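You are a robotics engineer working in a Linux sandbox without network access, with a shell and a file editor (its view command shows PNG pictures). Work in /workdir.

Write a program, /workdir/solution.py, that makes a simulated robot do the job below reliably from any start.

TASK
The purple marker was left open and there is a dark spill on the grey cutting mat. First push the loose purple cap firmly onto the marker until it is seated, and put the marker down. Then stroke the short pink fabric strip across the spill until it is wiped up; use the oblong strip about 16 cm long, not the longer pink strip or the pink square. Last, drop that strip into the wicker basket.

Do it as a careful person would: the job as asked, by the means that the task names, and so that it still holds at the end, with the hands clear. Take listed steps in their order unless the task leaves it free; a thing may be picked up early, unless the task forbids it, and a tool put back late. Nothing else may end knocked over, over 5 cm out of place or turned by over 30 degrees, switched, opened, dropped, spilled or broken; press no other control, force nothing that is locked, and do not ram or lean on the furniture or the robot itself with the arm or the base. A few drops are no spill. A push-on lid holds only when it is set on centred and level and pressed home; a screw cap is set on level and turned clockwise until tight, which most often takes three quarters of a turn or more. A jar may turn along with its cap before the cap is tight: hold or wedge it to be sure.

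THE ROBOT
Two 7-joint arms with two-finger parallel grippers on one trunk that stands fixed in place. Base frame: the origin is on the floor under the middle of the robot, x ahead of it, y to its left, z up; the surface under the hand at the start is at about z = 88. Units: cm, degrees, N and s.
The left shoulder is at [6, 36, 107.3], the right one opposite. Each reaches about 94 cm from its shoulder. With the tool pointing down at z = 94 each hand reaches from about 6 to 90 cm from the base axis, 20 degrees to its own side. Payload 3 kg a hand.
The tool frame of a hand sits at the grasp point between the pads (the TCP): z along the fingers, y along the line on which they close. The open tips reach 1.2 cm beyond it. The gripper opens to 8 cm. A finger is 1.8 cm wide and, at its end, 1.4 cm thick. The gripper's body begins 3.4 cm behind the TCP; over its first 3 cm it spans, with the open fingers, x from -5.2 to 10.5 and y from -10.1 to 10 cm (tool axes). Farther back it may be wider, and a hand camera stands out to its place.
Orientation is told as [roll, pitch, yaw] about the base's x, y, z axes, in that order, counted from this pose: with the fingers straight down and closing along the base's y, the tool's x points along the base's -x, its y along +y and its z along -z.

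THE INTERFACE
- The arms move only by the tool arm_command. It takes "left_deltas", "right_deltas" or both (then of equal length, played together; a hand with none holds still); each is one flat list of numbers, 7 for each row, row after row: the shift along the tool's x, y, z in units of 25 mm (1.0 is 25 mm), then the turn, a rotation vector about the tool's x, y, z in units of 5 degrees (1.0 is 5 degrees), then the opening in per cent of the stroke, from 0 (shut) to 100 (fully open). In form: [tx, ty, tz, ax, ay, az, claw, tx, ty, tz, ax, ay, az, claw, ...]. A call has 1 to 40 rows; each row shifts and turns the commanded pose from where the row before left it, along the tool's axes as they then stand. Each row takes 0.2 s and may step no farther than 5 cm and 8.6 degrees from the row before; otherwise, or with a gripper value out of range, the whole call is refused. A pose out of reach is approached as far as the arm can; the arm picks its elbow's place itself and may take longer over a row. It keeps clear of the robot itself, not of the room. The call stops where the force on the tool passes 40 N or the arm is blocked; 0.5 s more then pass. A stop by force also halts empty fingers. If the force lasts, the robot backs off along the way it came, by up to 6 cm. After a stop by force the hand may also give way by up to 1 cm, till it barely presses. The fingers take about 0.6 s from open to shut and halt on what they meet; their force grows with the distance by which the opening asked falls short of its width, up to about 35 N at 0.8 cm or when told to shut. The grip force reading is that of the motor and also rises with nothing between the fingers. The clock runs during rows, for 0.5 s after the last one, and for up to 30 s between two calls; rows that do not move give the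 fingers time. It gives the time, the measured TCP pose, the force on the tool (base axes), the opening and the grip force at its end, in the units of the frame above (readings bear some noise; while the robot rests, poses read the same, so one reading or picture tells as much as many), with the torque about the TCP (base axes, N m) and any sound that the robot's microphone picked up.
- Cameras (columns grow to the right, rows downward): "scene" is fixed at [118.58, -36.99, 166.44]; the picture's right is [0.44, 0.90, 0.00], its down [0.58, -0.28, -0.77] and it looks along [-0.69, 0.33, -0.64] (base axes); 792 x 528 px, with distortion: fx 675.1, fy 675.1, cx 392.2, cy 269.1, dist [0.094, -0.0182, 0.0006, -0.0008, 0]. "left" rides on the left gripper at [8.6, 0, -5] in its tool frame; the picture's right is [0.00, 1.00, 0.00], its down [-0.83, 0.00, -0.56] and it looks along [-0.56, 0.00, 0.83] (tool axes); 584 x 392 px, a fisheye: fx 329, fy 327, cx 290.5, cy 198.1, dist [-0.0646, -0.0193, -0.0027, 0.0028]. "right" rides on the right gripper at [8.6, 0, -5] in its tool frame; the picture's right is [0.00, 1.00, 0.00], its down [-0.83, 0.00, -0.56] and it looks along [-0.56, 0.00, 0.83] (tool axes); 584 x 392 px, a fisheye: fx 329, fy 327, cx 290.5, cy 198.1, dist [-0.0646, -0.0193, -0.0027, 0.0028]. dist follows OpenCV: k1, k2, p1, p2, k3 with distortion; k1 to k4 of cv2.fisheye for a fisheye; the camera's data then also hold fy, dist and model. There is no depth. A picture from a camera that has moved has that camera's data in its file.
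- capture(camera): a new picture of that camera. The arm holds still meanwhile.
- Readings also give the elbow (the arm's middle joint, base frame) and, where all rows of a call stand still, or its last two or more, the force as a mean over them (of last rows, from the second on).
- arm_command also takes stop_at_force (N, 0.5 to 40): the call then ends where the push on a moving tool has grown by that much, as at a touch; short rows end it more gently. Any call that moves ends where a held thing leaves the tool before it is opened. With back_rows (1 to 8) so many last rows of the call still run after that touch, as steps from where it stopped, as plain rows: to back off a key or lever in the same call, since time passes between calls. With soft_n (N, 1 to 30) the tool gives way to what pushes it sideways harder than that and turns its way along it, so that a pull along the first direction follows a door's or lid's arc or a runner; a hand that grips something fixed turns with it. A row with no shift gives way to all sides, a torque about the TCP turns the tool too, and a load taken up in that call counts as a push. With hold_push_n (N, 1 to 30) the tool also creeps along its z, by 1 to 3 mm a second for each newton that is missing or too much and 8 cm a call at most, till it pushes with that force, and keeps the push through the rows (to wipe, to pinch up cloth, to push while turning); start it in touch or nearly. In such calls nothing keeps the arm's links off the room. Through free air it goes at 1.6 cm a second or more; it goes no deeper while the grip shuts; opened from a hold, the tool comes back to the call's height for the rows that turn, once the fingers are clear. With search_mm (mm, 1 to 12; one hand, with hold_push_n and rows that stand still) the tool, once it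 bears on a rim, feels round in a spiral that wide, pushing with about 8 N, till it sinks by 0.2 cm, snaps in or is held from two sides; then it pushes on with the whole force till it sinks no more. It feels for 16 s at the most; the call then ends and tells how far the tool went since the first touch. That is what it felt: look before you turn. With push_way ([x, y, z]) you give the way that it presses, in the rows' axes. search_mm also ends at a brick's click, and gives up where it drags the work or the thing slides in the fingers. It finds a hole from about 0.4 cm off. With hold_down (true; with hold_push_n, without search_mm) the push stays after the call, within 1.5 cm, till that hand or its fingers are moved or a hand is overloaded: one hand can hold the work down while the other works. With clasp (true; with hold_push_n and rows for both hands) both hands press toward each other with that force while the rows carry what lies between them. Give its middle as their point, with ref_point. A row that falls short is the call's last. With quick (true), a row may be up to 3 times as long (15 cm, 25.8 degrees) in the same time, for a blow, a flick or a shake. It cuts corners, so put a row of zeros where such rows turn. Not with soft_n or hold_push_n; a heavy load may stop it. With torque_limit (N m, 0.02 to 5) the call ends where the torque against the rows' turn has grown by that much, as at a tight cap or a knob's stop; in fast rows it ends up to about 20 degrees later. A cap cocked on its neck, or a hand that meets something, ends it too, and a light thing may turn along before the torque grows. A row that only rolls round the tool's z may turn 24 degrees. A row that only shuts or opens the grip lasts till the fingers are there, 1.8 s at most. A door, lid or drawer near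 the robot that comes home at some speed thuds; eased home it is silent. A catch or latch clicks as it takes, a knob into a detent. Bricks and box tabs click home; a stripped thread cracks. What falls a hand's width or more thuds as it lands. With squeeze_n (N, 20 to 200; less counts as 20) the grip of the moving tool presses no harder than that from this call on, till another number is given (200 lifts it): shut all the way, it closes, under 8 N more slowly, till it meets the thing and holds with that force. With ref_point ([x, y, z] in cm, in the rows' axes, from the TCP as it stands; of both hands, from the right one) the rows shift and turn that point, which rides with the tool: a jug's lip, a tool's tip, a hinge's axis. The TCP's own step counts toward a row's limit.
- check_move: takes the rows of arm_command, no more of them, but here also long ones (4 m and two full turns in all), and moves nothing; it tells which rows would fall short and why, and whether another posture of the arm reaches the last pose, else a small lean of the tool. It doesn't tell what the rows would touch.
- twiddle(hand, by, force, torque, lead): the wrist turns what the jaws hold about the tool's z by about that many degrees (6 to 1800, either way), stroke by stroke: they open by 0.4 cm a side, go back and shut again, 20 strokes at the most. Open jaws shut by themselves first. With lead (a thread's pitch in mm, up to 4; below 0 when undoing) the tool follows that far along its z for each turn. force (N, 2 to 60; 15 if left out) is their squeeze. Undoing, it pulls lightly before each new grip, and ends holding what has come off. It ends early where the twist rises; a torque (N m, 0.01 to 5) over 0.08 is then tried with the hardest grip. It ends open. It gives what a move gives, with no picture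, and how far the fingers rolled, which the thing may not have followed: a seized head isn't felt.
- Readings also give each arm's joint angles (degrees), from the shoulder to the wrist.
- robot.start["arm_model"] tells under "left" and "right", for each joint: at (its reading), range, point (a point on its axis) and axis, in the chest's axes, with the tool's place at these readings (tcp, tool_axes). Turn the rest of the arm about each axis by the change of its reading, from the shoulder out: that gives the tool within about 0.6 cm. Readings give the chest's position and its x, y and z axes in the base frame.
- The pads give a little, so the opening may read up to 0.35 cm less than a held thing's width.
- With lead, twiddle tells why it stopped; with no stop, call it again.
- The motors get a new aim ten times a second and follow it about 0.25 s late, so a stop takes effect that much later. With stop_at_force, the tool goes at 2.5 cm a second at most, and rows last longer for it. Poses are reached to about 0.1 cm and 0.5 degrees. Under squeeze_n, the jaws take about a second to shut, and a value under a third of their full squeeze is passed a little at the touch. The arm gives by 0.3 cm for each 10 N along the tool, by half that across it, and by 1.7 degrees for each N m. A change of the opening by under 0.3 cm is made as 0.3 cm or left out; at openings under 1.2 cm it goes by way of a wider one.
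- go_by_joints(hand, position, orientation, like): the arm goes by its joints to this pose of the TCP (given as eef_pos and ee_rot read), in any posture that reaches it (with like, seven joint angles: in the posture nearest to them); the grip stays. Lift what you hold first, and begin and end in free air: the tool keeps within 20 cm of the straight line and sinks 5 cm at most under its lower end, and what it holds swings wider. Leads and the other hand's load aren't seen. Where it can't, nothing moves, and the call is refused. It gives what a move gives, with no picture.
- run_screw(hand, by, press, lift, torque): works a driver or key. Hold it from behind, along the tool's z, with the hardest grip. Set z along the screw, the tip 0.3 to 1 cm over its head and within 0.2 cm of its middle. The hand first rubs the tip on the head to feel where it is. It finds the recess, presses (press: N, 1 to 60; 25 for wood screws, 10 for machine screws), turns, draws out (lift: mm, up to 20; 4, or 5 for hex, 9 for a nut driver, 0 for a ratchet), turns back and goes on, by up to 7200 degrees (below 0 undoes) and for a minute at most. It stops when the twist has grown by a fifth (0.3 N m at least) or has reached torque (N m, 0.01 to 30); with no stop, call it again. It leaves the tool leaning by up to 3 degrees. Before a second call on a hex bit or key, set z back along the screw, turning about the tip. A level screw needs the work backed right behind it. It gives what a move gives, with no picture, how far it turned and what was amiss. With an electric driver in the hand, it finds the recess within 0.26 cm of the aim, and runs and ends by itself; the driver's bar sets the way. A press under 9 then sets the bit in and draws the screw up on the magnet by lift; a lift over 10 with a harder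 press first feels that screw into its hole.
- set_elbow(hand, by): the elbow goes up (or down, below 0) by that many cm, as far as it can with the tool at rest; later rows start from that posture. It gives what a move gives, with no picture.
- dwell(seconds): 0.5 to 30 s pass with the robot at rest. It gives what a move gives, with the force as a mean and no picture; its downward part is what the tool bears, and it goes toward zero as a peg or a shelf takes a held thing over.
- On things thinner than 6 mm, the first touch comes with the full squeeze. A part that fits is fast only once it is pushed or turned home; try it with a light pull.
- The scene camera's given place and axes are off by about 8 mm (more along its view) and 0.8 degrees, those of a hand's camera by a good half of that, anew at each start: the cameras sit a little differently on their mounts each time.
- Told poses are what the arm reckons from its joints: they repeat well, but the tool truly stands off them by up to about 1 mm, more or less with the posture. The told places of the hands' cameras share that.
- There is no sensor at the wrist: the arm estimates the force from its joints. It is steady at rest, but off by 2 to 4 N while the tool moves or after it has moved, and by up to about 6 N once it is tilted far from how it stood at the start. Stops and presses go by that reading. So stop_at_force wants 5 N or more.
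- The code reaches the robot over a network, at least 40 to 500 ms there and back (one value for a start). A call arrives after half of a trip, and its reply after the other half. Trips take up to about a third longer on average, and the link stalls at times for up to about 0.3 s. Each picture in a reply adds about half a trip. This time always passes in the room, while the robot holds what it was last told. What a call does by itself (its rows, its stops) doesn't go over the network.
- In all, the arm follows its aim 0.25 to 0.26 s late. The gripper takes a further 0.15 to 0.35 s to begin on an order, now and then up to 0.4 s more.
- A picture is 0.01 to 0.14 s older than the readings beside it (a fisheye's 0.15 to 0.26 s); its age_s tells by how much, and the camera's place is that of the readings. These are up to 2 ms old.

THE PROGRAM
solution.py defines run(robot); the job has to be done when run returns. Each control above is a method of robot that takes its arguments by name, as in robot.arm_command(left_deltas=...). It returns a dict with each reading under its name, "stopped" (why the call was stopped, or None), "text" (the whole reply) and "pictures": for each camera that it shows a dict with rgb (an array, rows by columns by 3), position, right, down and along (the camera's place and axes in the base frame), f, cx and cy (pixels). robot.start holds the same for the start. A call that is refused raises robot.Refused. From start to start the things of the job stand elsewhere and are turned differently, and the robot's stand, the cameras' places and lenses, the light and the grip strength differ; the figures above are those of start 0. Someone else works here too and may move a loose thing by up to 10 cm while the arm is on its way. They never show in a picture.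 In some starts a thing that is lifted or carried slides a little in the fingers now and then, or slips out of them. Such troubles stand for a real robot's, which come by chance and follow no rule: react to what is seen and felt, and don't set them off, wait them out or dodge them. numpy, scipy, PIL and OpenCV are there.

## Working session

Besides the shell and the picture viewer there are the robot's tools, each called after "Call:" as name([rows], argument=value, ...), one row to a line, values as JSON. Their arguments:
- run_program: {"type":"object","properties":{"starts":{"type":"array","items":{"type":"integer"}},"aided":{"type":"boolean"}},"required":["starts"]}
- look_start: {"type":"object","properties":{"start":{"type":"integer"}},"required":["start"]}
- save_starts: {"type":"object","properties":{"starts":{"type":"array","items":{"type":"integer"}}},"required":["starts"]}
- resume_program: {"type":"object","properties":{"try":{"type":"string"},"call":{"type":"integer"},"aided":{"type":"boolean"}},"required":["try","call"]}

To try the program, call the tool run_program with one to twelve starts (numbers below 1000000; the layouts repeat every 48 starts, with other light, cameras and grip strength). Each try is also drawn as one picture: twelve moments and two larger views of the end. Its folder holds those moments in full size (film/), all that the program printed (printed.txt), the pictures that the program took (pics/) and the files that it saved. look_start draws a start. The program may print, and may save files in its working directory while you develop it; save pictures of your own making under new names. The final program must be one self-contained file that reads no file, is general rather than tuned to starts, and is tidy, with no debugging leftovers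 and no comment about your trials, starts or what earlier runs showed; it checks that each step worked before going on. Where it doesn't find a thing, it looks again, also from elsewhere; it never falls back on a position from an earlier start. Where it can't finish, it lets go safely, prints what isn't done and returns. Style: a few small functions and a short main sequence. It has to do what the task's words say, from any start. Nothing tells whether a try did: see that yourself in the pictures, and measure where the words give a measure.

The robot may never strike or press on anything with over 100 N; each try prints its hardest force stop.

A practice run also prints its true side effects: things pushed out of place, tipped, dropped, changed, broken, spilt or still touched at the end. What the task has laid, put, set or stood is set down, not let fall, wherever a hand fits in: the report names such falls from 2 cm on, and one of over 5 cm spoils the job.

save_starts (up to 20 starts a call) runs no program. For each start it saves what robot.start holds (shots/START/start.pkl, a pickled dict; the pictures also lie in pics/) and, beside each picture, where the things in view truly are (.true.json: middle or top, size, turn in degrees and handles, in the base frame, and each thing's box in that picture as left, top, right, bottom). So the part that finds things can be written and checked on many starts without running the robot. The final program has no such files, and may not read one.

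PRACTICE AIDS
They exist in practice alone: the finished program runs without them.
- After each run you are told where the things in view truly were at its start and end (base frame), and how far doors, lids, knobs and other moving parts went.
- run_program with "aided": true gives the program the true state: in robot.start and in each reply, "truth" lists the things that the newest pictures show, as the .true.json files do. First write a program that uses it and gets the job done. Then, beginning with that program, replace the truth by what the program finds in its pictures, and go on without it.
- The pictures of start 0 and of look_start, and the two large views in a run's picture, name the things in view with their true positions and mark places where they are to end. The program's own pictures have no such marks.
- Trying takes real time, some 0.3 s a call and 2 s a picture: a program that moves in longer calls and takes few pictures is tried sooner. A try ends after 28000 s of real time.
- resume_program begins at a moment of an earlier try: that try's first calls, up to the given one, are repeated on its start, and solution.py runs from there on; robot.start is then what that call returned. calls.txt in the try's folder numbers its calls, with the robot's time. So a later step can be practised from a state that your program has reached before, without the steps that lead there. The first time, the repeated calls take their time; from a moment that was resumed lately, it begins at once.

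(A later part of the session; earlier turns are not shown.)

```bash
cd /workdir && ls && wc -l p1_see.py p2_act.py dbg.py && cat p1_see.py
```

```text
build.sh
cam0.py
dbg.py
e1.py
e2.py
e3.py
e4.py
e5.py
lg.sh
lib0.py
mm.py
mont.py
p1_see.py
p2_act.py
pads.py
pics
prog.py
runs
shots
solution.py
start0
summ.py
t_held.py
t_rem.py
t_see.py
t_spill.py
t_spill2.py
tr.py
v
  324 p1_see.py
  357 p2_act.py
   64 dbg.py
  745 total
"""Cap the purple marker, wipe up the spill with the short pink strip, drop the strip in the basket.

Lengths are in cm, angles in degrees, forces in N; places are in the base frame unless said otherwise.
"""
from collections import namedtuple
from itertools import product
from types import SimpleNamespace

import cv2
import numpy as np
from scipy.optimize import least_squares
from scipy.spatial.transform import Rotation

X, Y, Z = np.eye(3)
DOWN = np.diag([-1.0, 1.0, -1.0])

# The things. Round ones are lists of (place along the axis, radius).
TABLE = 88.0
MAT = TABLE + 0.3
RIM = TABLE + 11.0
BASKET_HALF = np.array([15.0, 11.0])
STRIP_SIZE = np.array([16.0, 6.3])
CAP = [(-1.8, 0.42), (-1.6, 0.6), (1.8, 0.6)]
CONE = [(3.8, 0.36), (4.7, 0.34), (5.95, 0.17), (6.4, 0.06)]
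CAP_HALF, BARREL_RADIUS, BARREL_MIDDLE, SEAT, NIB = 1.8, 0.55, -1.6, 3.85, 6.4

# The hand, in tool axes.
FINGERTIP = 1.2
GRIP_DEPTH = 0.8
PAD = np.array([0.2, 0.43, 0.27])
BODY = np.array([[3.2, 10.1, 0], [-3.2, 10.1, 0], [-5.2, 2.5, 0], [10.5, 3.0, 0]])

# Heights of the grasp point.
LOW, HIGH, CARRY, LOOKOUT = TABLE + 8.5, RIM + 4, RIM + 15, RIM + 22
STILL = [0.0] * 6

Rod = namedtuple("Rod", "centre way")
Patch = namedtuple("Patch", "centre way size area")


class Failed(Exception):
    """A step that did not work."""


# ---------------------------------------------------------------- geometry

def unit(v):
    return np.asarray(v, float) / np.linalg.norm(v, axis=-1, keepdims=True)


def turn(axis, degrees):
    return Rotation.from_rotvec(unit(axis) * np.radians(degrees)).as_matrix()


def heading(v):
    return np.degrees(np.arctan2(v[1], v[0]))


def level(degrees):
    return turn(Z, degrees)[:, 0]


def at_height(point, z):
    return np.array([point[0], point[1], z])


def apart(a, b):
    return np.hypot(a[0] - b[0], a[1] - b[1])


def wrapped(degrees, period=360):
    return (degrees + period / 2) % period - period / 2


def tool(yaw=0.0, lean=0.0):
    """Tool axes with the fingers down, turned by yaw and pointing ahead by lean."""
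    return turn(Z, yaw) @ turn(Y, -lean) @ DOWN


def patch_of(points):
    """The smallest rectangle round points that lie in a level plane."""
    flat = points[:, :2].astype(np.float32)
    centre, size, angle = cv2.minAreaRect(flat)
    way = level(angle if size[0] > size[1] else angle + 90)
    return Patch(at_height(centre, points[0, 2]), way, np.sort(size)[::-1], cv2.contourArea(flat))


def basket_distance(offsets, way):
    """Signed distance from the rim's outer edge, for level offsets from the basket's middle."""
    corner = 3.0
    q = np.abs(offsets[..., :2] @ turn(Z, heading(way))[:2, :2]) - BASKET_HALF + corner
    return np.linalg.norm(np.maximum(q, 0), axis=-1) + np.minimum(q.max(-1), 0) - corner


# ---------------------------------------------------------------- pictures

def disc(size):
    return cv2.getStructuringElement(cv2.MORPH_ELLIPSE, (size, size))


def opened(mask, size):
    return cv2.morphologyEx(mask.astype(np.uint8), cv2.MORPH_OPEN, disc(size))


def closed(mask, size):
    return cv2.morphologyEx(mask.astype(np.uint8), cv2.MORPH_CLOSE, disc(size))


def outlines(mask, least):
    found, _ = cv2.findContours(mask.astype(np.uint8), cv2.RETR_EXTERNAL, cv2.CHAIN_APPROX_NONE)
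    return [c[:, 0].astype(np.float32) for c in found if cv2.contourArea(c) >= least]


class Picture:
    """A white-balanced picture with its camera's geometry."""

    def __init__(self, data, shift=0.0):
        self.eye = np.array(data["position"], float) + shift
        self.axes = np.array([data["right"], data["down"], data["along"]], float)
        self.lens = np.array([[data["f"], 0, data["cx"]], [0, data["fy"], data["cy"]], [0, 0, 1.0]])
        self.dist = np.array(data["dist"], float)
        self.model = cv2.fisheye if data["model"] == "fisheye" else cv2
        rgb = cv2.GaussianBlur(data["rgb"].astype(np.float32), (0, 0), 0.6)
        greys = rgb[(rgb.min(2) > 0.75 * rgb.max(2)) & (rgb.max(2) > 50)]
        cast = np.median(greys / greys.mean(1, keepdims=True), axis=0)
        self.rgb = (rgb / cast).astype(np.float32)
        self.hue, self.sat, self.value = cv2.split(cv2.cvtColor(self.rgb, cv2.COLOR_RGB2HSV))

    def pixels(self, points):
        """Where points show; those far outside the view get (-1, -1)."""
        seen = (points.reshape(-1, 1, 3) - self.eye) @ self.axes.T
        px, _ = self.model.projectPoints(seen, np.zeros(3), np.zeros(3), self.lens, self.dist)
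        px[unit(seen)[..., 2] < 0.45] = -1
        return px.reshape(points.shape[:-1] + (2,)).astype(np.float32)

    def rays(self, px):
        flat = self.model.undistortPoints(np.reshape(px, (-1, 1, 2)).astype(float), self.lens, self.dist)
        return unit(np.c_[flat[:, 0], np.ones(len(flat))] @ self.axes)

    def on_plane(self, px, point, normal=Z):
        rays = self.rays(px)
        return self.eye + rays * ((point - self.eye) @ normal / (rays @ normal))[:, None]

    def coloured(self, hue, spread, least_sat):
        return (np.abs(wrapped(self.hue - hue)) < spread) & (self.sat > least_sat) & (self.value > 22)

    def purple(self):
        """Outlines of the purple parts, cut where the colour has dropped to half, in fine pixels."""
        fine = 3
        core = cv2.dilate(opened(self.coloured(268, 17, 0.25), 2), disc(3))
        chroma = (self.rgb[..., 2] - self.rgb[..., 1]) * (core & self.coloured(268, 26, 0))
        edge = chroma - np.maximum(0.45 * cv2.dilate(chroma, disc(5)), 5)
        mask = closed(cv2.resize(edge, None, fx=fine, fy=fine) > 0, 2 * fine + 1)
        return [(c + 0.5) / fine - 0.5 for c in outlines(mask, 6 * fine ** 2)]


def camera_shift(picture, place, axes, gap):
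    """How far a hand camera truly sits from its told place, in tool axes, from its two black pads."""
    pads = np.array([place + axes @ ((PAD + Y * gap / 2) * [1, side, 1]) for side in (-1, 1)])
    seen = []
    for u, v in picture.pixels(pads).astype(int):
        window = picture.value[v - 60:v + 60, u - 55:u + 55]
        dark = opened(window < 1.3 * np.percentile(window, 7) + 12, 11)
        _, _, stats, centres = cv2.connectedComponentsWithStats(dark)
        seen.append(centres[1 + stats[1:, cv2.CC_STAT_AREA].argmax()] + [u - 55, v - 60])
    fit = least_squares(lambda shift: np.cross(pads - picture.eye - shift, picture.rays(np.array(seen))).ravel(),
                        np.zeros(3))
    return axes.T @ fit.x


def fit_rod(picture, outline, shape, rod_of, start, stiffness=0.0):
    """Fit a round thing's silhouette to an outline; gives the rod and the misfit in cm.

    rod_of turns the free numbers into a Rod; stiffness draws them toward start.
    """
    rays = picture.rays(outline)
    sight = unit(rays.mean(0))
    across = unit(np.cross(picture.axes[1], sight))
    angles = np.linspace(0, 2 * np.pi, 36, endpoint=False)
    circle = np.c_[np.cos(angles), np.sin(angles)]
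    sides = circle @ [across, np.cross(sight, across)]
    reach = (rays / (rays @ sight)[:, None]) @ sides.T
    inside = outline[reach.argmax(0), 1] < picture.rgb.shape[0] - 3
    distance = np.linalg.norm(rod_of(start).centre - picture.eye)

    def misfit(numbers):
        centre, way = rod_of(numbers)
        first = unit(np.cross(way, sight + 0.01 * across))
        ring = circle @ [first, np.cross(way, first)]
        points = np.vstack([centre + along * way + radius * ring for along, radius in shape]) - picture.eye
        model = ((points / (points @ sight)[:, None]) @ sides.T).max(0)
        return np.r_[(model - reach.max(0))[inside] * distance, np.multiply(stiffness, numbers - start)]

    fit = least_squares(misfit, start, loss="soft_l1", f_scale=0.05, diff_step=None, x_scale="jac")
    return rod_of(fit.x), np.sqrt(np.mean(fit.fun[:inside.sum()] ** 2))


# ---------------------------------------------------------------- finding the things

def purple_parts(picture):
    """The marker (way: toward its nib) or None, the patch of its front part, and the other purple outlines."""
    parts = [(patch_of(picture.on_plane(c, Z * (TABLE + BARREL_RADIUS))), c) for c in picture.purple()]
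    parts = [(p, c) for p, c in parts if 1.0 < p.size[0] < 10 and 0.35 < p.size[1] < 2.8 and p.centre[0] > 15]
    for (barrel, _), (front, _) in product(parts, parts):
        step = front.centre - barrel.centre
        in_line = np.linalg.norm(np.cross(step, barrel.way)) < 0.9
        if barrel.size[0] > 6 and front.size[0] < 5.5 and in_line and 5.5 < np.linalg.norm(step) < 8.2:
            marker = Rod(barrel.centre - BARREL_MIDDLE * unit(step), unit(step))
            return marker, front, [c for p, c in parts if p is not barrel and p is not front]
    return None, None, [c for _, c in parts]


def see_marker(picture):
    return purple_parts(picture)[0]


def see_cap(picture):
    """The loose cap, standing or lying (way: toward its mouth), or None."""
    fits = []
    for outline in purple_parts(picture)[2]:
        high = patch_of(picture.on_plane(outline, Z * (TABLE + CAP_HALF)))
        low = patch_of(picture.on_plane(outline, Z * (TABLE + 0.6)))
        rod, misfit = fit_rod(picture, outline, CAP, lambda n: Rod(at_height(n, high.centre[2]), -Z), high.centre[:2])
        fits.append((0.7 * misfit, rod, misfit))
        for way in (low.way, -low.way):
            rod, misfit = fit_rod(picture, outline, CAP, lambda n: Rod(at_height(n, low.centre[2]), level(n[2])),
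                                  np.r_[low.centre[:2], heading(way)])
            fits.append((misfit, rod, misfit))
    misfit, rod, raw = min(fits, key=lambda f: f[0], default=(np.inf, None, 0))
    return rod if misfit < 0.25 else None


def see_held_cap(picture, place, axes):
    """The cap between the fingers of the hand that took the picture, in tool axes, or None."""
    def distance(outline):
        return np.linalg.norm((picture.on_plane(outline, place, axes[:, 0]).mean(0) - place) @ axes - Z)

    outline = min(picture.purple(), key=distance, default=None)
    if outline is None or distance(outline) > 3:
        return None
    rod, misfit = fit_rod(picture, outline, CAP,
                          lambda n: Rod(place + axes @ [n[0], 0, n[1]], axes @ turn(Y, n[2])[:, 2]),
                          np.array([0.0, 1.1, 0.0]), [0.1, 0.02, 0.004])
    return Rod((rod.centre - place) @ axes, rod.way @ axes) if misfit < 0.12 else None


def see_held_marker(picture, place, axes):
    """The marker in the other hand, whose pose is given, or None."""
    parts = [(picture.on_plane(c, place, axes[:, 1]) - place) @ axes for c in picture.purple()]
    parts = [p for p in parts if -8 < p[:, 0].mean() < 8 and abs(p[:, 2].mean() - GRIP_DEPTH) < 3.5]
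    if len(parts) < 2:
        return None
    points = np.vstack(parts)
    dx, dz, x, z = cv2.fitLine(points[:, ::2].astype(np.float32), cv2.DIST_L2, 0, 0.001, 0.001)[:, 0]
    way, through = np.array([dx, 0, dz]) * -np.sign(dx), np.array([x, 0, z])
    centre = through + way * (((points - through) @ way).max() - NIB)
    return Rod(place + axes @ centre, axes @ way)


def pink_patches(picture, height=MAT):
    mask = opened(closed(picture.coloured(332, 16, 0.38) & (picture.value > 70), 5), 3)
    patches = [patch_of(picture.on_plane(c, Z * height)) for c in outlines(mask, 60)]
    return [p for p in patches if p.area > 15]


def see_strip(picture):
    """The pink patch that has the short strip's size, or None."""
    fitting = [p for p in pink_patches(picture)
               if np.all(np.abs(p.size - STRIP_SIZE) < [2.0, 1.2]) and p.area > 0.75 * p.size.prod()]
    return min(fitting, key=lambda p: np.abs(p.size - STRIP_SIZE).sum(), default=None)


def see_used_strip(picture, near, within=10):
    """The strip in any shape: the pink patch close to where it was let go, or None."""
    fitting = [p for p in pink_patches(picture) if apart(p.centre, near) < within and p.area < 1.2 * STRIP_SIZE.prod()]
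    return min(fitting, key=lambda p: apart(p.centre, near), default=None)


def stains(picture):
    """Outlines, in the mat's plane, of dark reddish marks that have the greenish grey mat round them."""
    red, green, blue = cv2.split(cv2.GaussianBlur(picture.rgb, (0, 0), 1.0) + 4)
    ground = cv2.medianBlur(np.clip(green, 0, 255).astype(np.uint8), 201)
    pink = cv2.dilate(opened(picture.coloured(332, 25, 0.45) & (red > 0.9 * ground), 2), disc(9))
    mask = (red > 1.1 * green) & (blue > 0.93 * green) & (red > blue) & (red < 1.05 * ground) & (pink == 0)
    found = []
    for outline in outlines(closed(opened(mask, 3), 5), 8):
        filled = cv2.fillPoly(np.zeros(mask.shape, np.uint8), [outline.astype(np.int32)], 1)
        around = cv2.dilate(filled, disc(31)) > cv2.dilate(filled, disc(5))
        if np.mean(picture.sat[around] < 0.3) > 0.6 and np.percentile((green / red)[around], 85) > 1.01:
            found.append(picture.on_plane(outline, Z * MAT))
    return found


def see_spill(picture):
    patches = [patch_of(s) for s in stains(picture)]
    fitting = [p for p in patches if 4 < p.area < 80 and p.size[0] < 2.5 * p.size[1] and 30 < p.centre[0] < 85]
    return max(fitting, key=lambda p: p.area, default=None)


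def see_remains(picture, spill):
    """What is left of the spill, or None."""
    left = [s for s in stains(picture) if apart(s.mean(0), spill.centre) < spill.size[0] / 2 + 1.5]
    return patch_of(np.vstack(left)) if sum(patch_of(s).area for s in left) > 0.1 else None


def see_basket(picture):
    """The basket (centre: the middle of its rim), by matching its outline in a view from above, or None."""
    step = 0.4
    grid = np.stack(np.meshgrid(np.arange(0, 100, step), np.arange(-100, 60, step), RIM), -1)[:, :, 0]
    grain = cv2.blur(np.abs(picture.value - cv2.blur(picture.value, (5, 5))), (5, 5)) / (picture.value + 20)
    straw = closed(picture.coloured(33, 14, 0.36), 5) * np.clip(grain / 0.04, 0, 1)
    top = cv2.remap(straw.astype(np.float32), picture.pixels(grid), None, cv2.INTER_LINEAR)
    offsets = step * np.stack(np.meshgrid(*[np.arange(-52, 53)] * 2), -1)

    def match(angle):
        d = basket_distance(offsets, level(angle))
        inner, outer = (d > -1.6) & (d <= 0), (d > 0) & (d < 1.6)
        score = cv2.filter2D(top, -1, inner / inner.sum() - outer / outer.sum(), borderType=cv2.BORDER_CONSTANT)
        best = np.unravel_index(score.argmax(), score.shape)
        return score[best], angle, best

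    rough = max(map(match, range(0, 180, 6)))[1]
    score, angle, best = max(map(match, range(rough - 4, rough + 5)))
    return Rod(grid[best], level(angle)) if score > 0.3 else None
```

```bash
cd /workdir && cat p2_act.py && cat dbg.py && cat build.sh lg.sh
```

```text
# ---------------------------------------------------------------- the arms

class Arm:
    """One arm with its gripper and its camera. Both arms share the newest readings."""

    def __init__(self, robot, side, readings):
        self.robot, self.side, self.readings = robot, side, readings
        self.sign = 1 if side == "left" else -1
        self.shoulder = np.array([6.0, 36.0 * self.sign, 107.3])
        self.opening = min(self.gap, 8.0)
        self.holds = self.snapped = False
        self.shift = camera_shift(Picture(robot.start["pictures"][side]), self.place, self.axes, self.gap)

    @property
    def place(self):
        return np.array(self.readings[self.side + "_eef_pos"], float)

    @property
    def axes(self):
        return Rotation.from_euler("xyz", self.readings[self.side + "_ee_rot"], degrees=True).as_matrix() @ DOWN

    @property
    def gap(self):
        return self.readings[self.side + "_finger_gap"]

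    def look(self):
        return Picture(self.robot.capture(camera=self.side)["pictures"][self.side], self.axes @ self.shift)

    def play(self, rows, **options):
        """Run rows at the present opening; tells whether they were stopped."""
        for first in range(0, len(rows), 40):
            flat = [float(v) for row in rows[first:first + 40] for v in (*row, self.opening / 0.08)]
            self.readings.update(self.robot.arm_command(**{self.side + "_deltas": flat}, **options))
            self.snapped |= "snap" in self.readings["text"]
            if self.holds and self.gap < 0.07:
                self.holds = False
                raise Failed(f"the {self.side} hand lost what it held")
            if self.readings["stopped"]:
                return True
        return False

    def move(self, *poses, step=4.0, **options):
        """Go in straight lines through poses, each (place, axes); tells whether a touch ended it."""
        place, axes, rows = self.place, self.axes, []
        for next_place, next_axes in poses:
            shift, swing = next_place - place, Rotation.from_matrix(axes.T @ next_axes).as_rotvec(degrees=True)
            count = int(np.ceil(max(np.linalg.norm(shift) / step, np.linalg.norm(swing) / 7.5) - 1e-6))
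            for _ in range(count):
                rows.append([*shift @ axes / count / 2.5, *swing / count / 5])
                axes = axes @ Rotation.from_rotvec(swing / count, degrees=True).as_matrix()
            place = next_place
        stopped = self.play(rows, **options)
        if stopped and "stop_at_force" in options:
            return True
        if stopped or np.linalg.norm(self.place - place) > 1.5:
            raise Failed(f"the {self.side} hand did not get where it should")
        return False

    def rest_yaw(self, place):
        """The tool's yaw at a place with the wrist in the middle of its range."""
        return heading(place - self.shoulder) - 45 * self.sign

    def overreach(self, place, axes):
        """How much too far out a pose is for the arm."""
        wrist = place - 21.4 * axes[:, 2] - self.shoulder
        return max(0.0, np.hypot(*wrist[:2]) - 8.8 - np.sqrt(70.5 ** 2 - wrist[2] ** 2))

    def reachable(self, place, axes):
        """The pose, drawn in toward the shoulder as far as the arm needs."""
        return place - self.overreach(place, axes) * unit(at_height(place - self.shoulder, 0)), axes

    def travel(self, place, axes, clear=HIGH):
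        """Go to a pose over the things on the table, turning the way the wrist allows."""
        ends = [(self.place, self.axes), (place, axes)]
        poses = [(at_height(p, max(p[2], clear)), a) for p, a in ends] if apart(place, self.place) > 5 else ends[:]
        yaws = [wrapped(heading(-a[:, 0]) - self.rest_yaw(p)) for p, a in ends]
        if abs(yaws[0] - yaws[1]) > 150:
            middle = at_height((self.place + place) / 2, max(poses[0][0][2], clear))
            poses.insert(1, (middle, tool(self.rest_yaw(middle) + np.mean(yaws))))
        self.move(*[self.reachable(*pose) for pose in poses + ends[1:]])

    def rise(self, height):
        self.move(self.reachable(at_height(self.place, height), self.axes), step=3)

    def grip(self, opening, **options):
        self.opening, self.holds = opening, False
        self.play([STILL] * (6 if options else 1), **options)
        self.holds = opening == 0 and self.gap >= 0.07

    def park(self):
        self.travel(np.array([45.0, 50.0 * self.sign, LOOKOUT]), tool())

    def look_down_on(self, spot):
        self.travel(at_height((np.clip(spot[0], 28, 54), spot[1]), LOOKOUT), tool(0, -20))
        return self.look()


def search(arm, see, guess):
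    """Look for a thing from above: where it is expected, then round about."""
    for offset in ((0, 0), (-12, 0), (0, 15), (0, -15), (15, 0)):
        spot = guess[:2] + offset
        spot[1] = arm.sign * np.clip(arm.sign * spot[1], -18, 70)
        thing = see(arm.look_down_on(spot))
        thing = thing or see(Picture(arm.robot.capture(camera="scene")["pictures"]["scene"]))
        if thing:
            return thing
    raise Failed("it is nowhere to be seen")


def approach(arm, see, thing, grasp_of):
    """Close in on a thing until a picture from just above it shows it where it was aimed at."""
    height = HIGH
    for _ in range(8):
        place, axes = grasp_of(thing)
        arm.travel(at_height(place, height), axes)
        seen = see(arm.look()) or search(arm, see, thing.centre)
        shift, thing = apart(seen.centre, thing.centre), seen
        if height == LOW and shift < 1:
            return thing
        height = LOW if shift < 6 else HIGH
    raise Failed("it does not show twice in the same place")


def pick(arm, place, axes):
    """Go down round a thing, shut the fingers on it and lift it."""
    arm.move((at_height(place, place[2] + 3.5), axes), step=2)
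    arm.move((place, axes), stop_at_force=8)
    if arm.place[2] > place[2] + 0.6:
        arm.rise(HIGH)
        raise Failed("something is in the hand's way")
    arm.grip(0)
    arm.rise(LOW)
    if not 0.7 < arm.gap < 1.7:
        raise Failed("the fingers did not close on it")


def set_down(arm, place, axes):
    """Lower what the hand holds until it touches, let go and rise."""
    arm.travel(at_height(place, place[2] + 3), axes)
    arm.move((place, axes), stop_at_force=6)
    arm.grip(3.0)
    arm.rise(LOW + 2)


# ---------------------------------------------------------------- the marker

def find_basket(job):
    for _ in range(3):
        guess = job.basket.centre
        job.basket = see_basket(job.right.look_down_on(guess)) or search(job.right, see_basket, guess)
        if apart(job.basket.centre, guess) < 6:
            return


def room_beside_basket(basket, place, yaw):
    """How far the body of a hand that points down at a place stays from the basket."""
    corners = place + np.vstack([BODY, BODY * [1, -1, 1]]) @ tool(yaw).T
    return basket_distance(corners - basket.centre, basket.way).min()


def take_cap(job):
    def grasp_of(cap):
        return at_height(cap.centre, TABLE + 2 * CAP_HALF - 0.7), tool()

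    job.left.opening = 3.0
    job.cap = approach(job.left, see_cap, job.cap, grasp_of)
    pick(job.left, *grasp_of(job.cap))


def take_marker(job):
    """Take the marker at its middle. Where the basket is in the way, the hand comes askew and turns it."""
    arm = job.right

    def grasp_of(marker):
        place = at_height(marker.centre, TABLE + BARREL_RADIUS + GRIP_DEPTH)
        yaws = [heading(marker.way) + twist for twist in (0, 15, -15, 30, -30, 45, -45, 60, -60)]
        yaws = [yaw for yaw in yaws if abs(wrapped(yaw - arm.rest_yaw(place))) < 150]
        yaw = max(yaws, key=lambda yaw: min(room_beside_basket(job.basket, place, yaw), 1.5))
        arm.opening = 3.0 + abs(yaw - heading(marker.way)) / 15
        return place, tool(yaw)

    find_basket(job)
    job.marker = approach(arm, see_marker, job.marker, grasp_of)
    pick(arm, *grasp_of(job.marker))


def facing(marker, across, cap, standoff):
    """The left hand's pose that holds the cap's mouth in line with the marker, so far ahead of its nib."""
    axes = np.column_stack([across, np.cross(across, marker.way), -marker.way])
    axes = axes @ turn(Y, -np.degrees(np.arctan2(cap.way[0], cap.way[2])))
    return marker.centre + marker.way * (NIB + standoff + CAP_HALF) - axes @ cap.centre, axes


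def push_cap_on(left, right):
    """Bring cap and marker together in the air, line them up by sight and push until the cap snaps."""
    right.travel(np.array([44.0, 10.0, HIGH]), tool(70, 25))
    across = right.axes[:, 1]
    marker = Rod(right.place + GRIP_DEPTH * right.axes[:, 2], -right.axes[:, 0])
    cap = Rod(1.1 * Z, Z)
    left.move(facing(marker, across, cap, 12))
    left.move(facing(marker, across, cap, 4), step=2)
    picture = left.look()
    cap, marker = see_held_cap(picture, left.place, left.axes), see_held_marker(picture, right.place, right.axes)
    if not (cap and marker):
        raise Failed("cap and marker are not both seen in the fingers")
    left.snapped = False
    left.move(facing(marker, across, cap, 0.7), step=1.5)
    left.move(facing(marker, across, cap, SEAT - NIB - 0.5), step=0.4, stop_at_force=5)
    if not left.snapped:
        left.play([STILL] * 3, hold_push_n=27, search_mm=3, push_way=[float(v) for v in cap.way])
    if left.snapped:
        left.grip(3.0)
    left.move(facing(marker, across, cap, 12), step=3)
    if not left.snapped:
        raise Failed("the cap did not snap on")


def put_marker_down(job):
    """Lay the marker where it was found, a little back to leave room for the cap and clear of the basket."""
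    yaw = heading(job.home.way)
    spots = [job.home.centre + turn(Z, yaw) @ [-2, aside, 0] for aside in range(10)]
    spot = max(spots, key=lambda spot: min(room_beside_basket(job.basket, spot, yaw), 1.5))
    set_down(job.right, at_height(spot, TABLE + BARREL_RADIUS + GRIP_DEPTH), tool(yaw))
    job.marker = Rod(spot, job.home.way)


def close_marker(job):
    left, right = job.left, job.right
    if not job.capped and not left.holds:
        if right.holds:
            put_marker_down(job)
            right.park()
        take_cap(job)
    if not right.holds:
        left.travel(np.array([50.0, 48.0, HIGH]), tool())
        take_marker(job)
    if not job.capped:
        push_cap_on(left, right)
        job.capped = True
        left.travel(np.array([50.0, 48.0, HIGH + 6]), tool())
    put_marker_down(job)
    marker, front, _ = purple_parts(right.look())
    if not marker:
        raise Failed("the marker is not where it was laid")
    print("front", front.size, (front.centre - marker.centre) @ marker.way + front.size[0] / 2)


# ---------------------------------------------------------------- the strip

def take_strip(job, arm):
    """Press the open fingers on the strip and pinch up a fold across its middle."""
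    def grasp_of(strip):
        place, out = at_height(strip.centre, MAT + FINGERTIP), heading(strip.centre - arm.shoulder)
        yaw = out + wrapped(heading(strip.way) + 90 - out, 180)
        lean = min(range(0, 19, 3), key=lambda lean: arm.overreach(place, tool(yaw, lean)))
        return arm.reachable(place, tool(yaw, lean))

    def see(picture):
        return see_used_strip(picture, job.strip.centre) if job.used else see_strip(picture)

    arm.opening = 4.0
    job.strip = approach(arm, see, job.strip, grasp_of)
    place, axes = grasp_of(job.strip)
    arm.move((place + 1.5 * Z, axes), step=2)
    arm.move((place - 0.6 * Z, axes), step=0.25, stop_at_force=5)
    if not see_used_strip(arm.look(), job.strip.centre, within=2.5):
        arm.rise(LOW)
        raise Failed("the strip is no longer under the fingers")
    job.used = True
    arm.grip(4.0, hold_push_n=5)
    arm.grip(0, hold_push_n=5)
    if not arm.holds:
        arm.grip(4.0)
        raise Failed("the pinch caught no cloth")


def wipe_spill(job):
    """Stroke the strip's flat ends to and fro over the spill, leave the strip beside it and look."""
    arm = min(job.left, job.right, key=lambda arm: apart(job.strip.centre, arm.shoulder))
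    (job.right if arm is job.left else job.left).park()
    take_strip(job, arm)
    try:
        middle = at_height(job.remains.centre, MAT + FINGERTIP + 0.1)
        arm.rise(middle[2] + 1)
        arm.move((middle + [6, 3, 1], tool()), step=1.5)
        arm.move((middle + [6, 3, 0], tool()), step=0.3, stop_at_force=5)
        middle[2] = arm.place[2]
        ends = product((3, 4.5, 2, -2, -4.5, -3), (-4.5, 5.5))
        arm.move(*[(middle + [x, y, 0], tool()) for y, x in ends], step=1.4, hold_push_n=5)
        spots = [at_height(job.spill.centre, middle[2] + 0.6) + [8.5, -y, 0] for y in range(14)]
        aside = min(spots, key=lambda spot: job.right.overreach(spot, tool()))
        arm.move((aside, tool()), step=1.5)
    finally:
        job.strip = job.strip._replace(centre=at_height(arm.place, MAT))
        arm.grip(4.0)
        arm.rise(LOW + 2)
    for offset in ((0, 0), (-3, -5)):
        arm.travel(at_height(job.spill.centre[:2] + offset, LOW + 2), tool(), clear=LOW)
        remains = see_remains(arm.look(), job.spill)
        if remains:
            job.remains = remains
            raise Failed("some of the spill is left")


def drop_strip(job):
    arm = job.right
    job.left.park()
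    if not arm.holds:
        take_strip(job, arm)
    try:
        arm.rise(CARRY)
        find_basket(job)
        arm.move((at_height(job.basket.centre, CARRY), tool()), (at_height(job.basket.centre, RIM + 1), tool()), step=3)
    finally:
        job.strip = job.strip._replace(centre=at_height(arm.place, MAT))
    arm.grip(6.0)
    arm.rise(CARRY)
    patches = pink_patches(arm.look_down_on(job.basket.centre), TABLE + 1.5)
    if not any(basket_distance(p.centre - job.basket.centre, job.basket.way) < -4 for p in patches):
        raise Failed("the strip is not seen in the basket")


# ---------------------------------------------------------------- the job

def survey(job):
    """Find everything in the first pictures, and search for what they do not show."""
    start = job.left.robot.start["pictures"]
    views = [Picture(start[arm.side], arm.axes @ arm.shift) for arm in (job.left, job.right)] + [Picture(start["scene"])]

    def find(see, arm, views):
        return next(filter(None, map(see, views)), None) or search(arm, see, arm.place)

    job.marker = job.home = find(see_marker, job.left, views)
    job.spill = job.remains = find(see_spill, job.left, views)
    job.strip = find(see_strip, job.left, views)
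    job.cap = find(see_cap, job.left, views[::-1])
    job.basket = find(see_basket, job.right, views[1:])


def run(robot):
    readings = dict(robot.start)
    job = SimpleNamespace(left=Arm(robot, "left", readings), right=Arm(robot, "right", readings), capped=False, used=False)
    steps = [(survey, "find the things"), (close_marker, "cap the marker and put it down"),
             (wipe_spill, "wipe up the spill"), (drop_strip, "drop the strip into the basket")]
    for number, (step, name) in enumerate(steps):
        for _ in range(6):
            try:
                step(job)
                break
            except Failed as trouble:
                print(f"Trying to {name}: {trouble}.")
        else:
            print("Not done:", "; ".join(name for _, name in steps[number:]))
            return
    print("Done.")


# ======== development logging (not part of the final program)
import traceback as _tb, sys as _sys, time as _time
_run = run
_NAMES = {'purple marker cap': 'cap', 'purple fabric marker': 'mk', 'short pink fabric strip': 'strip', 'wicker basket': 'bask'}

def _f(v, n=2):
    if isinstance(v, tuple) and hasattr(v, '_fields'): return '(' + ' '.join(_f(x, n) for x in v) + ')'
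    if isinstance(v, tuple): return ' '.join(_f(x, n) for x in v[:2])
    if v is None: return 'None'
    return str(np.round(np.asarray(v, float), n).tolist()).replace(' ', '')

class _Spy:
    def __init__(s, robot):
        s._r, s.start, s.Refused, s.n, s.last = robot, robot.start, robot.Refused, 0, robot.start
        s.log = open('log.txt', 'w'); s.truth(robot.start)
    def w(s, *a):
        s.log.write(' '.join(map(str, a)) + '\n'); s.log.flush()
    def truth(s, r):
        out = []
        for t in r.get('truth', []):
            if t['name'] in _NAMES: out.append('%s %s y%s t%s' % (_NAMES[t['name']], _f(t['centre']), t.get('yaw'), t.get('tilt')))
        if out: s.w('      TRUE', ' | '.join(out))
    def __getattr__(s, name):
        def call(**kw):
            who = '>'.join(f.name for f in _tb.extract_stack()[:-1] if f.name not in ('run', 'call', 'play', 'move', '<module>', 'look', 'wrapper'))
            who = who[who.find('>', max(0, who.find('_go'))) + 1:] if '_go' in who else who
            r = getattr(s._r, name)(**kw); s.n += 1
            if name == 'capture':
                s.w(s.n, 'capture', kw['camera'], who); s.truth(r)
            elif name == 'arm_command':
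                s.last = r
                h = 'left' if 'left_deltas' in kw else 'right'
                extra = [l for l in r['text'].split('\n') if l and not l.startswith(('left_', 'right_', 'chest', 'clock', 'left joints', 'right joints', 'truth'))]
                s.w(s.n, 't%.1f' % r['clock'], h[0].upper(), who, 'rows', len(kw[h + '_deltas']) // 7, {k: v for k, v in kw.items() if 'deltas' not in k and k != 'push_way'} or '',
                    _f(r[h + '_eef_pos']), _f(r[h + '_ee_rot'], 1), 'F', _f(r[h + '_wrist_force'], 1), 'gap', r['left_finger_gap'], r['right_finger_gap'], 'gf', r[h + '_gripper_force'],
                    'q', _f(r[h + '_joint angles'], 0).replace('.0', ''), '; '.join(e[:150] for e in extra))
                s.w('      #', r['left_eef_pos'], r['left_ee_rot'], r['right_eef_pos'], r['right_ee_rot'])
            else:
                s.w(s.n, name, r.get('text'))
            return r
        return call

def _go(spy):
    _run(spy)

def run(robot):
    spy = _Spy(robot)
    def wrap(name):
        fn = globals()[name]
        def wrapper(*a, **k):
            t = _time.process_time(); r = fn(*a, **k); spy.w('      ->', name, _f(r), '%.1fs' % (_time.process_time() - t)); return r
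        globals()[name] = wrapper
        return name, fn
    saved = [wrap(n) for n in list(globals()) if n.startswith('see_') or n == 'camera_shift']
    import builtins
    globals()['print'] = lambda *a: (spy.w('!!', *a), builtins.print('[%d t%.0f]' % (spy.n, spy.last['clock']), *a))
    try:
        _go(spy)
    except Exception:
        spy.w(_tb.format_exc()); builtins.print(_tb.format_exc()[-700:])
    finally:
        globals().update(saved)
#!/bin/sh
cd /workdir
if [ "$1" = final ]; then cat p1_see.py p2_act.py > solution.py; else cat p1_see.py p2_act.py dbg.py > solution.py; fi
cat p1_see.py p2_act.py > prog.py
python3 -c "import solution" && echo built
#!/bin/sh
# lg.sh RUN FROM TO : log excerpt
grep -v '^      #' /workdir/runs/$1/log.txt | awk -v a=$2 -v b=$3 '/^[0-9]+ /{n=$1} n+0>=a+0 && n+0<=b+0' | sed -e 's/stopped in row [0-9]* ([a-z]* hand): the force on the tool changed.*/TOUCH/' -e 's/ yNone tNone//' -e 's/close_marker>//' -e 's/ | strip.* | bask[^|]*/ /' -e 's/ q \[[^]]*\]//' | cut -c1-${4:-300}
```

View /workdir/start0/pics/000_scene.png

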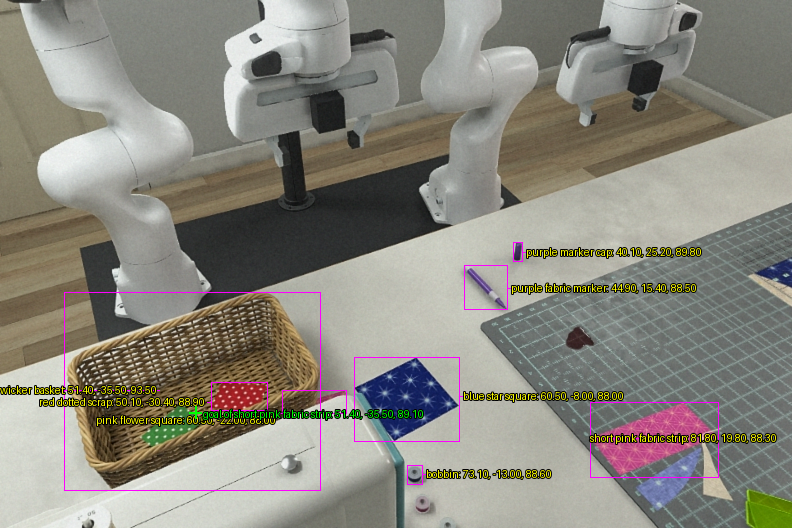

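```bash
cd /workdir && ls runs && ./lg.sh 010_start5 0 32 260
```

```text
003_start0
004_start0
005_start0
006_start0
007_start0
008_start0
009_start0
009_start13
010_start1
010_start2
010_start20
010_start29
010_start3
010_start4
010_start5
010_start6
      TRUE mk [38.8,9.5,88.5] y-85.0 t90 
      -> camera_shift [0.4,0.18,0.29] 0.0s
      -> camera_shift [-0.48,0.16,0.35] 0.0s
      -> see_marker None 0.0s
      -> see_marker None 0.0s
      -> see_marker ([36.9,8.06,88.55] [0.99,0.1,0.0]) 0.0s
      -> see_spill ([55.2,17.09,88.3] [0.07,1.0,0.0] [4.28,4.14] 12.53) 0.1s
      -> see_strip ([75.23,15.62,88.3] [-0.0,1.0,0.0] [16.2,6.4] 97.86) 0.0s
      -> see_cap ([31.94,17.87,89.8] [-0.0,-0.0,-1.0]) 0.1s
      -> see_basket ([42.4,-17.6,99.0] [0.57,0.82,0.0]) 0.4s
1 t3.7 L take_cap>approach>travel rows 10  [32.01,17.87,102.87] [0.2,-0.1,0.2] F [-0.3,-0.2,-1.1] gap 2.96 8.0 gf 0.1 
2 capture left take_cap>approach
      TRUE mk [38.8,9.5,88.5] y-85.0 t90 | cap [33.4,19.1,89.8] y-84.0 t0
      -> see_cap ([33.37,19.01,89.8] [-0.0,-0.0,-1.0]) 0.1s
3 t5.4 L take_cap>approach>travel rows 2  [33.34,18.95,96.63] [-0.1,0.0,-0.3] F [-0.9,-0.9,-0.2] gap 2.96 8.0 gf 0.0 
4 capture left take_cap>approach
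      TRUE mk [38.8,9.5,88.5] y-85.0 t90 | cap [33.4,19.1,89.8] y-84.0 t0
      -> see_cap ([33.29,19.01,89.8] [-0.0,-0.0,-1.0]) 0.0s
5 t7.2 L take_cap>pick rows 2  [33.26,19.06,94.4] [-0.1,0.1,0.3] F [0.2,-1.8,-0.1] gap 2.96 8.0 gf 0.1 
6 t9.4 L take_cap>pick rows 1 {'stop_at_force': 8} [33.36,18.99,90.83] [0.0,0.2,-0.2] F [-0.4,-1.3,1.2] gap 2.96 8.0 gf 0.1 
7 t10.7 L take_cap>pick>grip rows 1  [33.35,19.0,90.83] [0.0,0.2,-0.2] F [-0.4,-1.3,1.4] gap 1.2 8.0 gf 30.8 
8 t11.9 L take_cap>pick>rise rows 2  [33.34,18.98,96.5] [0.0,0.1,-0.3] F [-0.4,-1.1,-1.1] gap 1.2 8.0 gf 31.3 
9 t15.0 L travel rows 11  [49.87,48.11,103.08] [0.1,0.0,0.1] F [-0.6,-1.4,-0.9] gap 1.2 8.0 gf 31.3 
10 t16.8 R take_marker>find_basket>look_down_on>travel rows 5  [42.38,-17.63,120.96] [-0.2,19.8,-0.1] F [0.9,-2.3,0.4] gap 1.2 8.0 gf 0.0 
11 capture right take_marker>find_basket>look_down_on
      TRUE mk [38.8,9.5,88.5] y-85.0 t90 | cap [49.9,48.1,102.0] y-84.0 t0
      -> see_basket ([43.2,-17.6,99.0] [0.57,0.82,0.0]) 0.3s
12 t19.9 R take_marker>approach>travel rows 8  [36.76,8.09,103.12] [0.2,0.2,-9.2] F [0.3,-1.0,-0.3] gap 1.2 4.0 gf 0.0 
13 capture right take_marker>approach
      TRUE mk [38.8,9.5,88.5] y-85.0 t90 | cap [49.9,48.1,102.0] y-84.0 t0
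      -> see_marker ([38.91,9.44,88.55] [1.0,0.08,0.0]) 0.0s
14 t21.9 R take_marker>approach>travel rows 4  [39.01,9.44,96.53] [0.1,-0.1,19.7] F [0.2,-1.2,0.2] gap 1.2 4.0 gf 0.0 
15 capture right take_marker>approach
      TRUE mk [38.8,9.5,88.5] y-85.0 t90 | cap [49.9,48.1,102.0] y-84.0 t0
      -> see_marker ([38.95,9.43,88.55] [1.0,0.07,0.0]) 0.0s
16 t24.6 R take_marker>pick rows 7  [38.94,9.41,92.75] [-0.3,0.1,-26.3] F [0.5,-0.9,0.8] gap 1.2 5.0 gf 0.0 
17 t26.7 R take_marker>pick rows 1 {'stop_at_force': 8} [38.86,9.48,89.41] [0.1,0.1,-25.6] F [0.8,-1.0,2.0] gap 1.2 5.0 gf 0.0 
18 t28.2 R take_marker>pick>grip rows 1  [38.88,9.48,89.44] [0.2,0.1,-25.6] F [0.6,-1.0,1.9] gap 1.2 0.0 gf 24.5 
19 t29.6 R take_marker>pick>rise rows 3  [38.91,9.44,96.47] [0.2,0.1,-25.6] F [0.6,-0.9,-0.5] gap 1.2 0.0 gf 24.4 
!! Trying to cap the marker and put it down: the fingers did not close on it.
20 t30.6 L travel rows 1  [50.02,48.01,103.07] [0.1,0.0,0.2] F [0.4,-1.3,-1.1] gap 1.2 0.0 gf 31.5 
21 t33.5 R take_marker>find_basket>look_down_on>travel rows 11  [43.05,-17.48,121.09] [0.1,19.6,-0.3] F [-1.0,-1.2,-0.6] gap 1.2 0.0 gf 24.2 
22 capture right take_marker>find_basket>look_down_on
      TRUE mk [34.5,18.2,88.5] y102.0 t90 | cap [50.1,48.0,102.0] y-84.0 t0
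      -> see_basket ([43.2,-17.6,99.0] [0.59,0.81,0.0]) 0.3s
23 t36.9 R take_marker>approach>travel rows 9  [38.73,9.33,102.94] [-0.5,0.2,-25.9] F [0.6,-1.2,0.2] gap 1.2 5.0 gf 0.2 
24 capture right take_marker>approach
      TRUE mk [34.5,18.2,88.5] y102.0 t90 | cap [50.1,48.0,102.0] y-84.0 t1
      -> see_marker None 0.0s
25 t39.2 R take_marker>approach>search>look_down_on>travel rows 5  [39.0,9.38,120.94] [0.2,19.7,0.2] F [0.5,-0.8,-1.1] gap 1.2 5.0 gf 0.0 
26 capture right take_marker>approach>search>look_down_on
      TRUE mk [34.5,18.2,88.5] y102.0 t90 | cap [50.1,48.0,102.0] y-84.0 t1
      -> see_marker ([34.3,18.05,88.55] [0.98,0.2,0.0]) 0.0s
27 t41.6 R take_marker>approach>travel rows 6  [34.22,18.0,103.06] [0.1,0.4,11.2] F [0.4,-0.5,1.4] gap 1.2 3.0 gf 0.1 
28 capture right take_marker>approach
      TRUE mk [34.5,18.2,88.5] y102.0 t90 | cap [50.1,48.0,102.0] y-84.0 t1
      -> see_marker ([34.54,18.16,88.55] [0.98,0.19,0.0]) 0.0s
29 t43.2 R take_marker>approach>travel rows 2  [34.53,18.23,96.47] [-0.2,0.1,11.2] F [-0.3,-0.8,0.0] gap 1.2 3.0 gf 0.1 
30 capture right take_marker>approach
      TRUE mk [34.5,18.2,88.5] y102.0 t90 | cap [50.1,48.0,102.0] y-84.0 t1
      -> see_marker ([34.66,18.2,88.55] [0.98,0.19,0.0]) 0.0s
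31 t44.9 R take_marker>pick rows 2  [34.67,18.18,92.86] [0.2,-0.3,11.2] F [-0.5,-0.3,1.2] gap 1.2 3.0 gf 0.1 
32 t47.1 R take_marker>pick rows 1 {'stop_at_force': 8} [34.64,18.18,89.31] [-0.2,0.0,11.2] F [-0.2,-0.2,0.8] gap 1.2 3.0 gf 0.0 
```

```bash
cd /workdir && sed -n 10,24p runs/010_start5/calls.txt | cut -c1-200; cat > solution.py <<'E'
def run(robot):
    for cam in ("right","scene"):
        r = robot.capture(camera=cam)
        print(r.get('clock'), [(t['name'], t['centre'], t.get('yaw'), t.get('tilt')) for t in r['truth'] if 'marker' in t['name']])
E
```

```text
10 16.8 s arm_command
11 17.0 s capture
12 19.9 s arm_command
13 20.2 s capture
14 21.9 s arm_command
15 22.2 s capture
16 24.6 s arm_command
17 26.7 s arm_command
18 28.2 s arm_command
19 29.6 s arm_command
20 30.6 s arm_command
21 33.5 s arm_command
22 33.8 s capture
23 36.9 s arm_command
24 37.2 s capture
```

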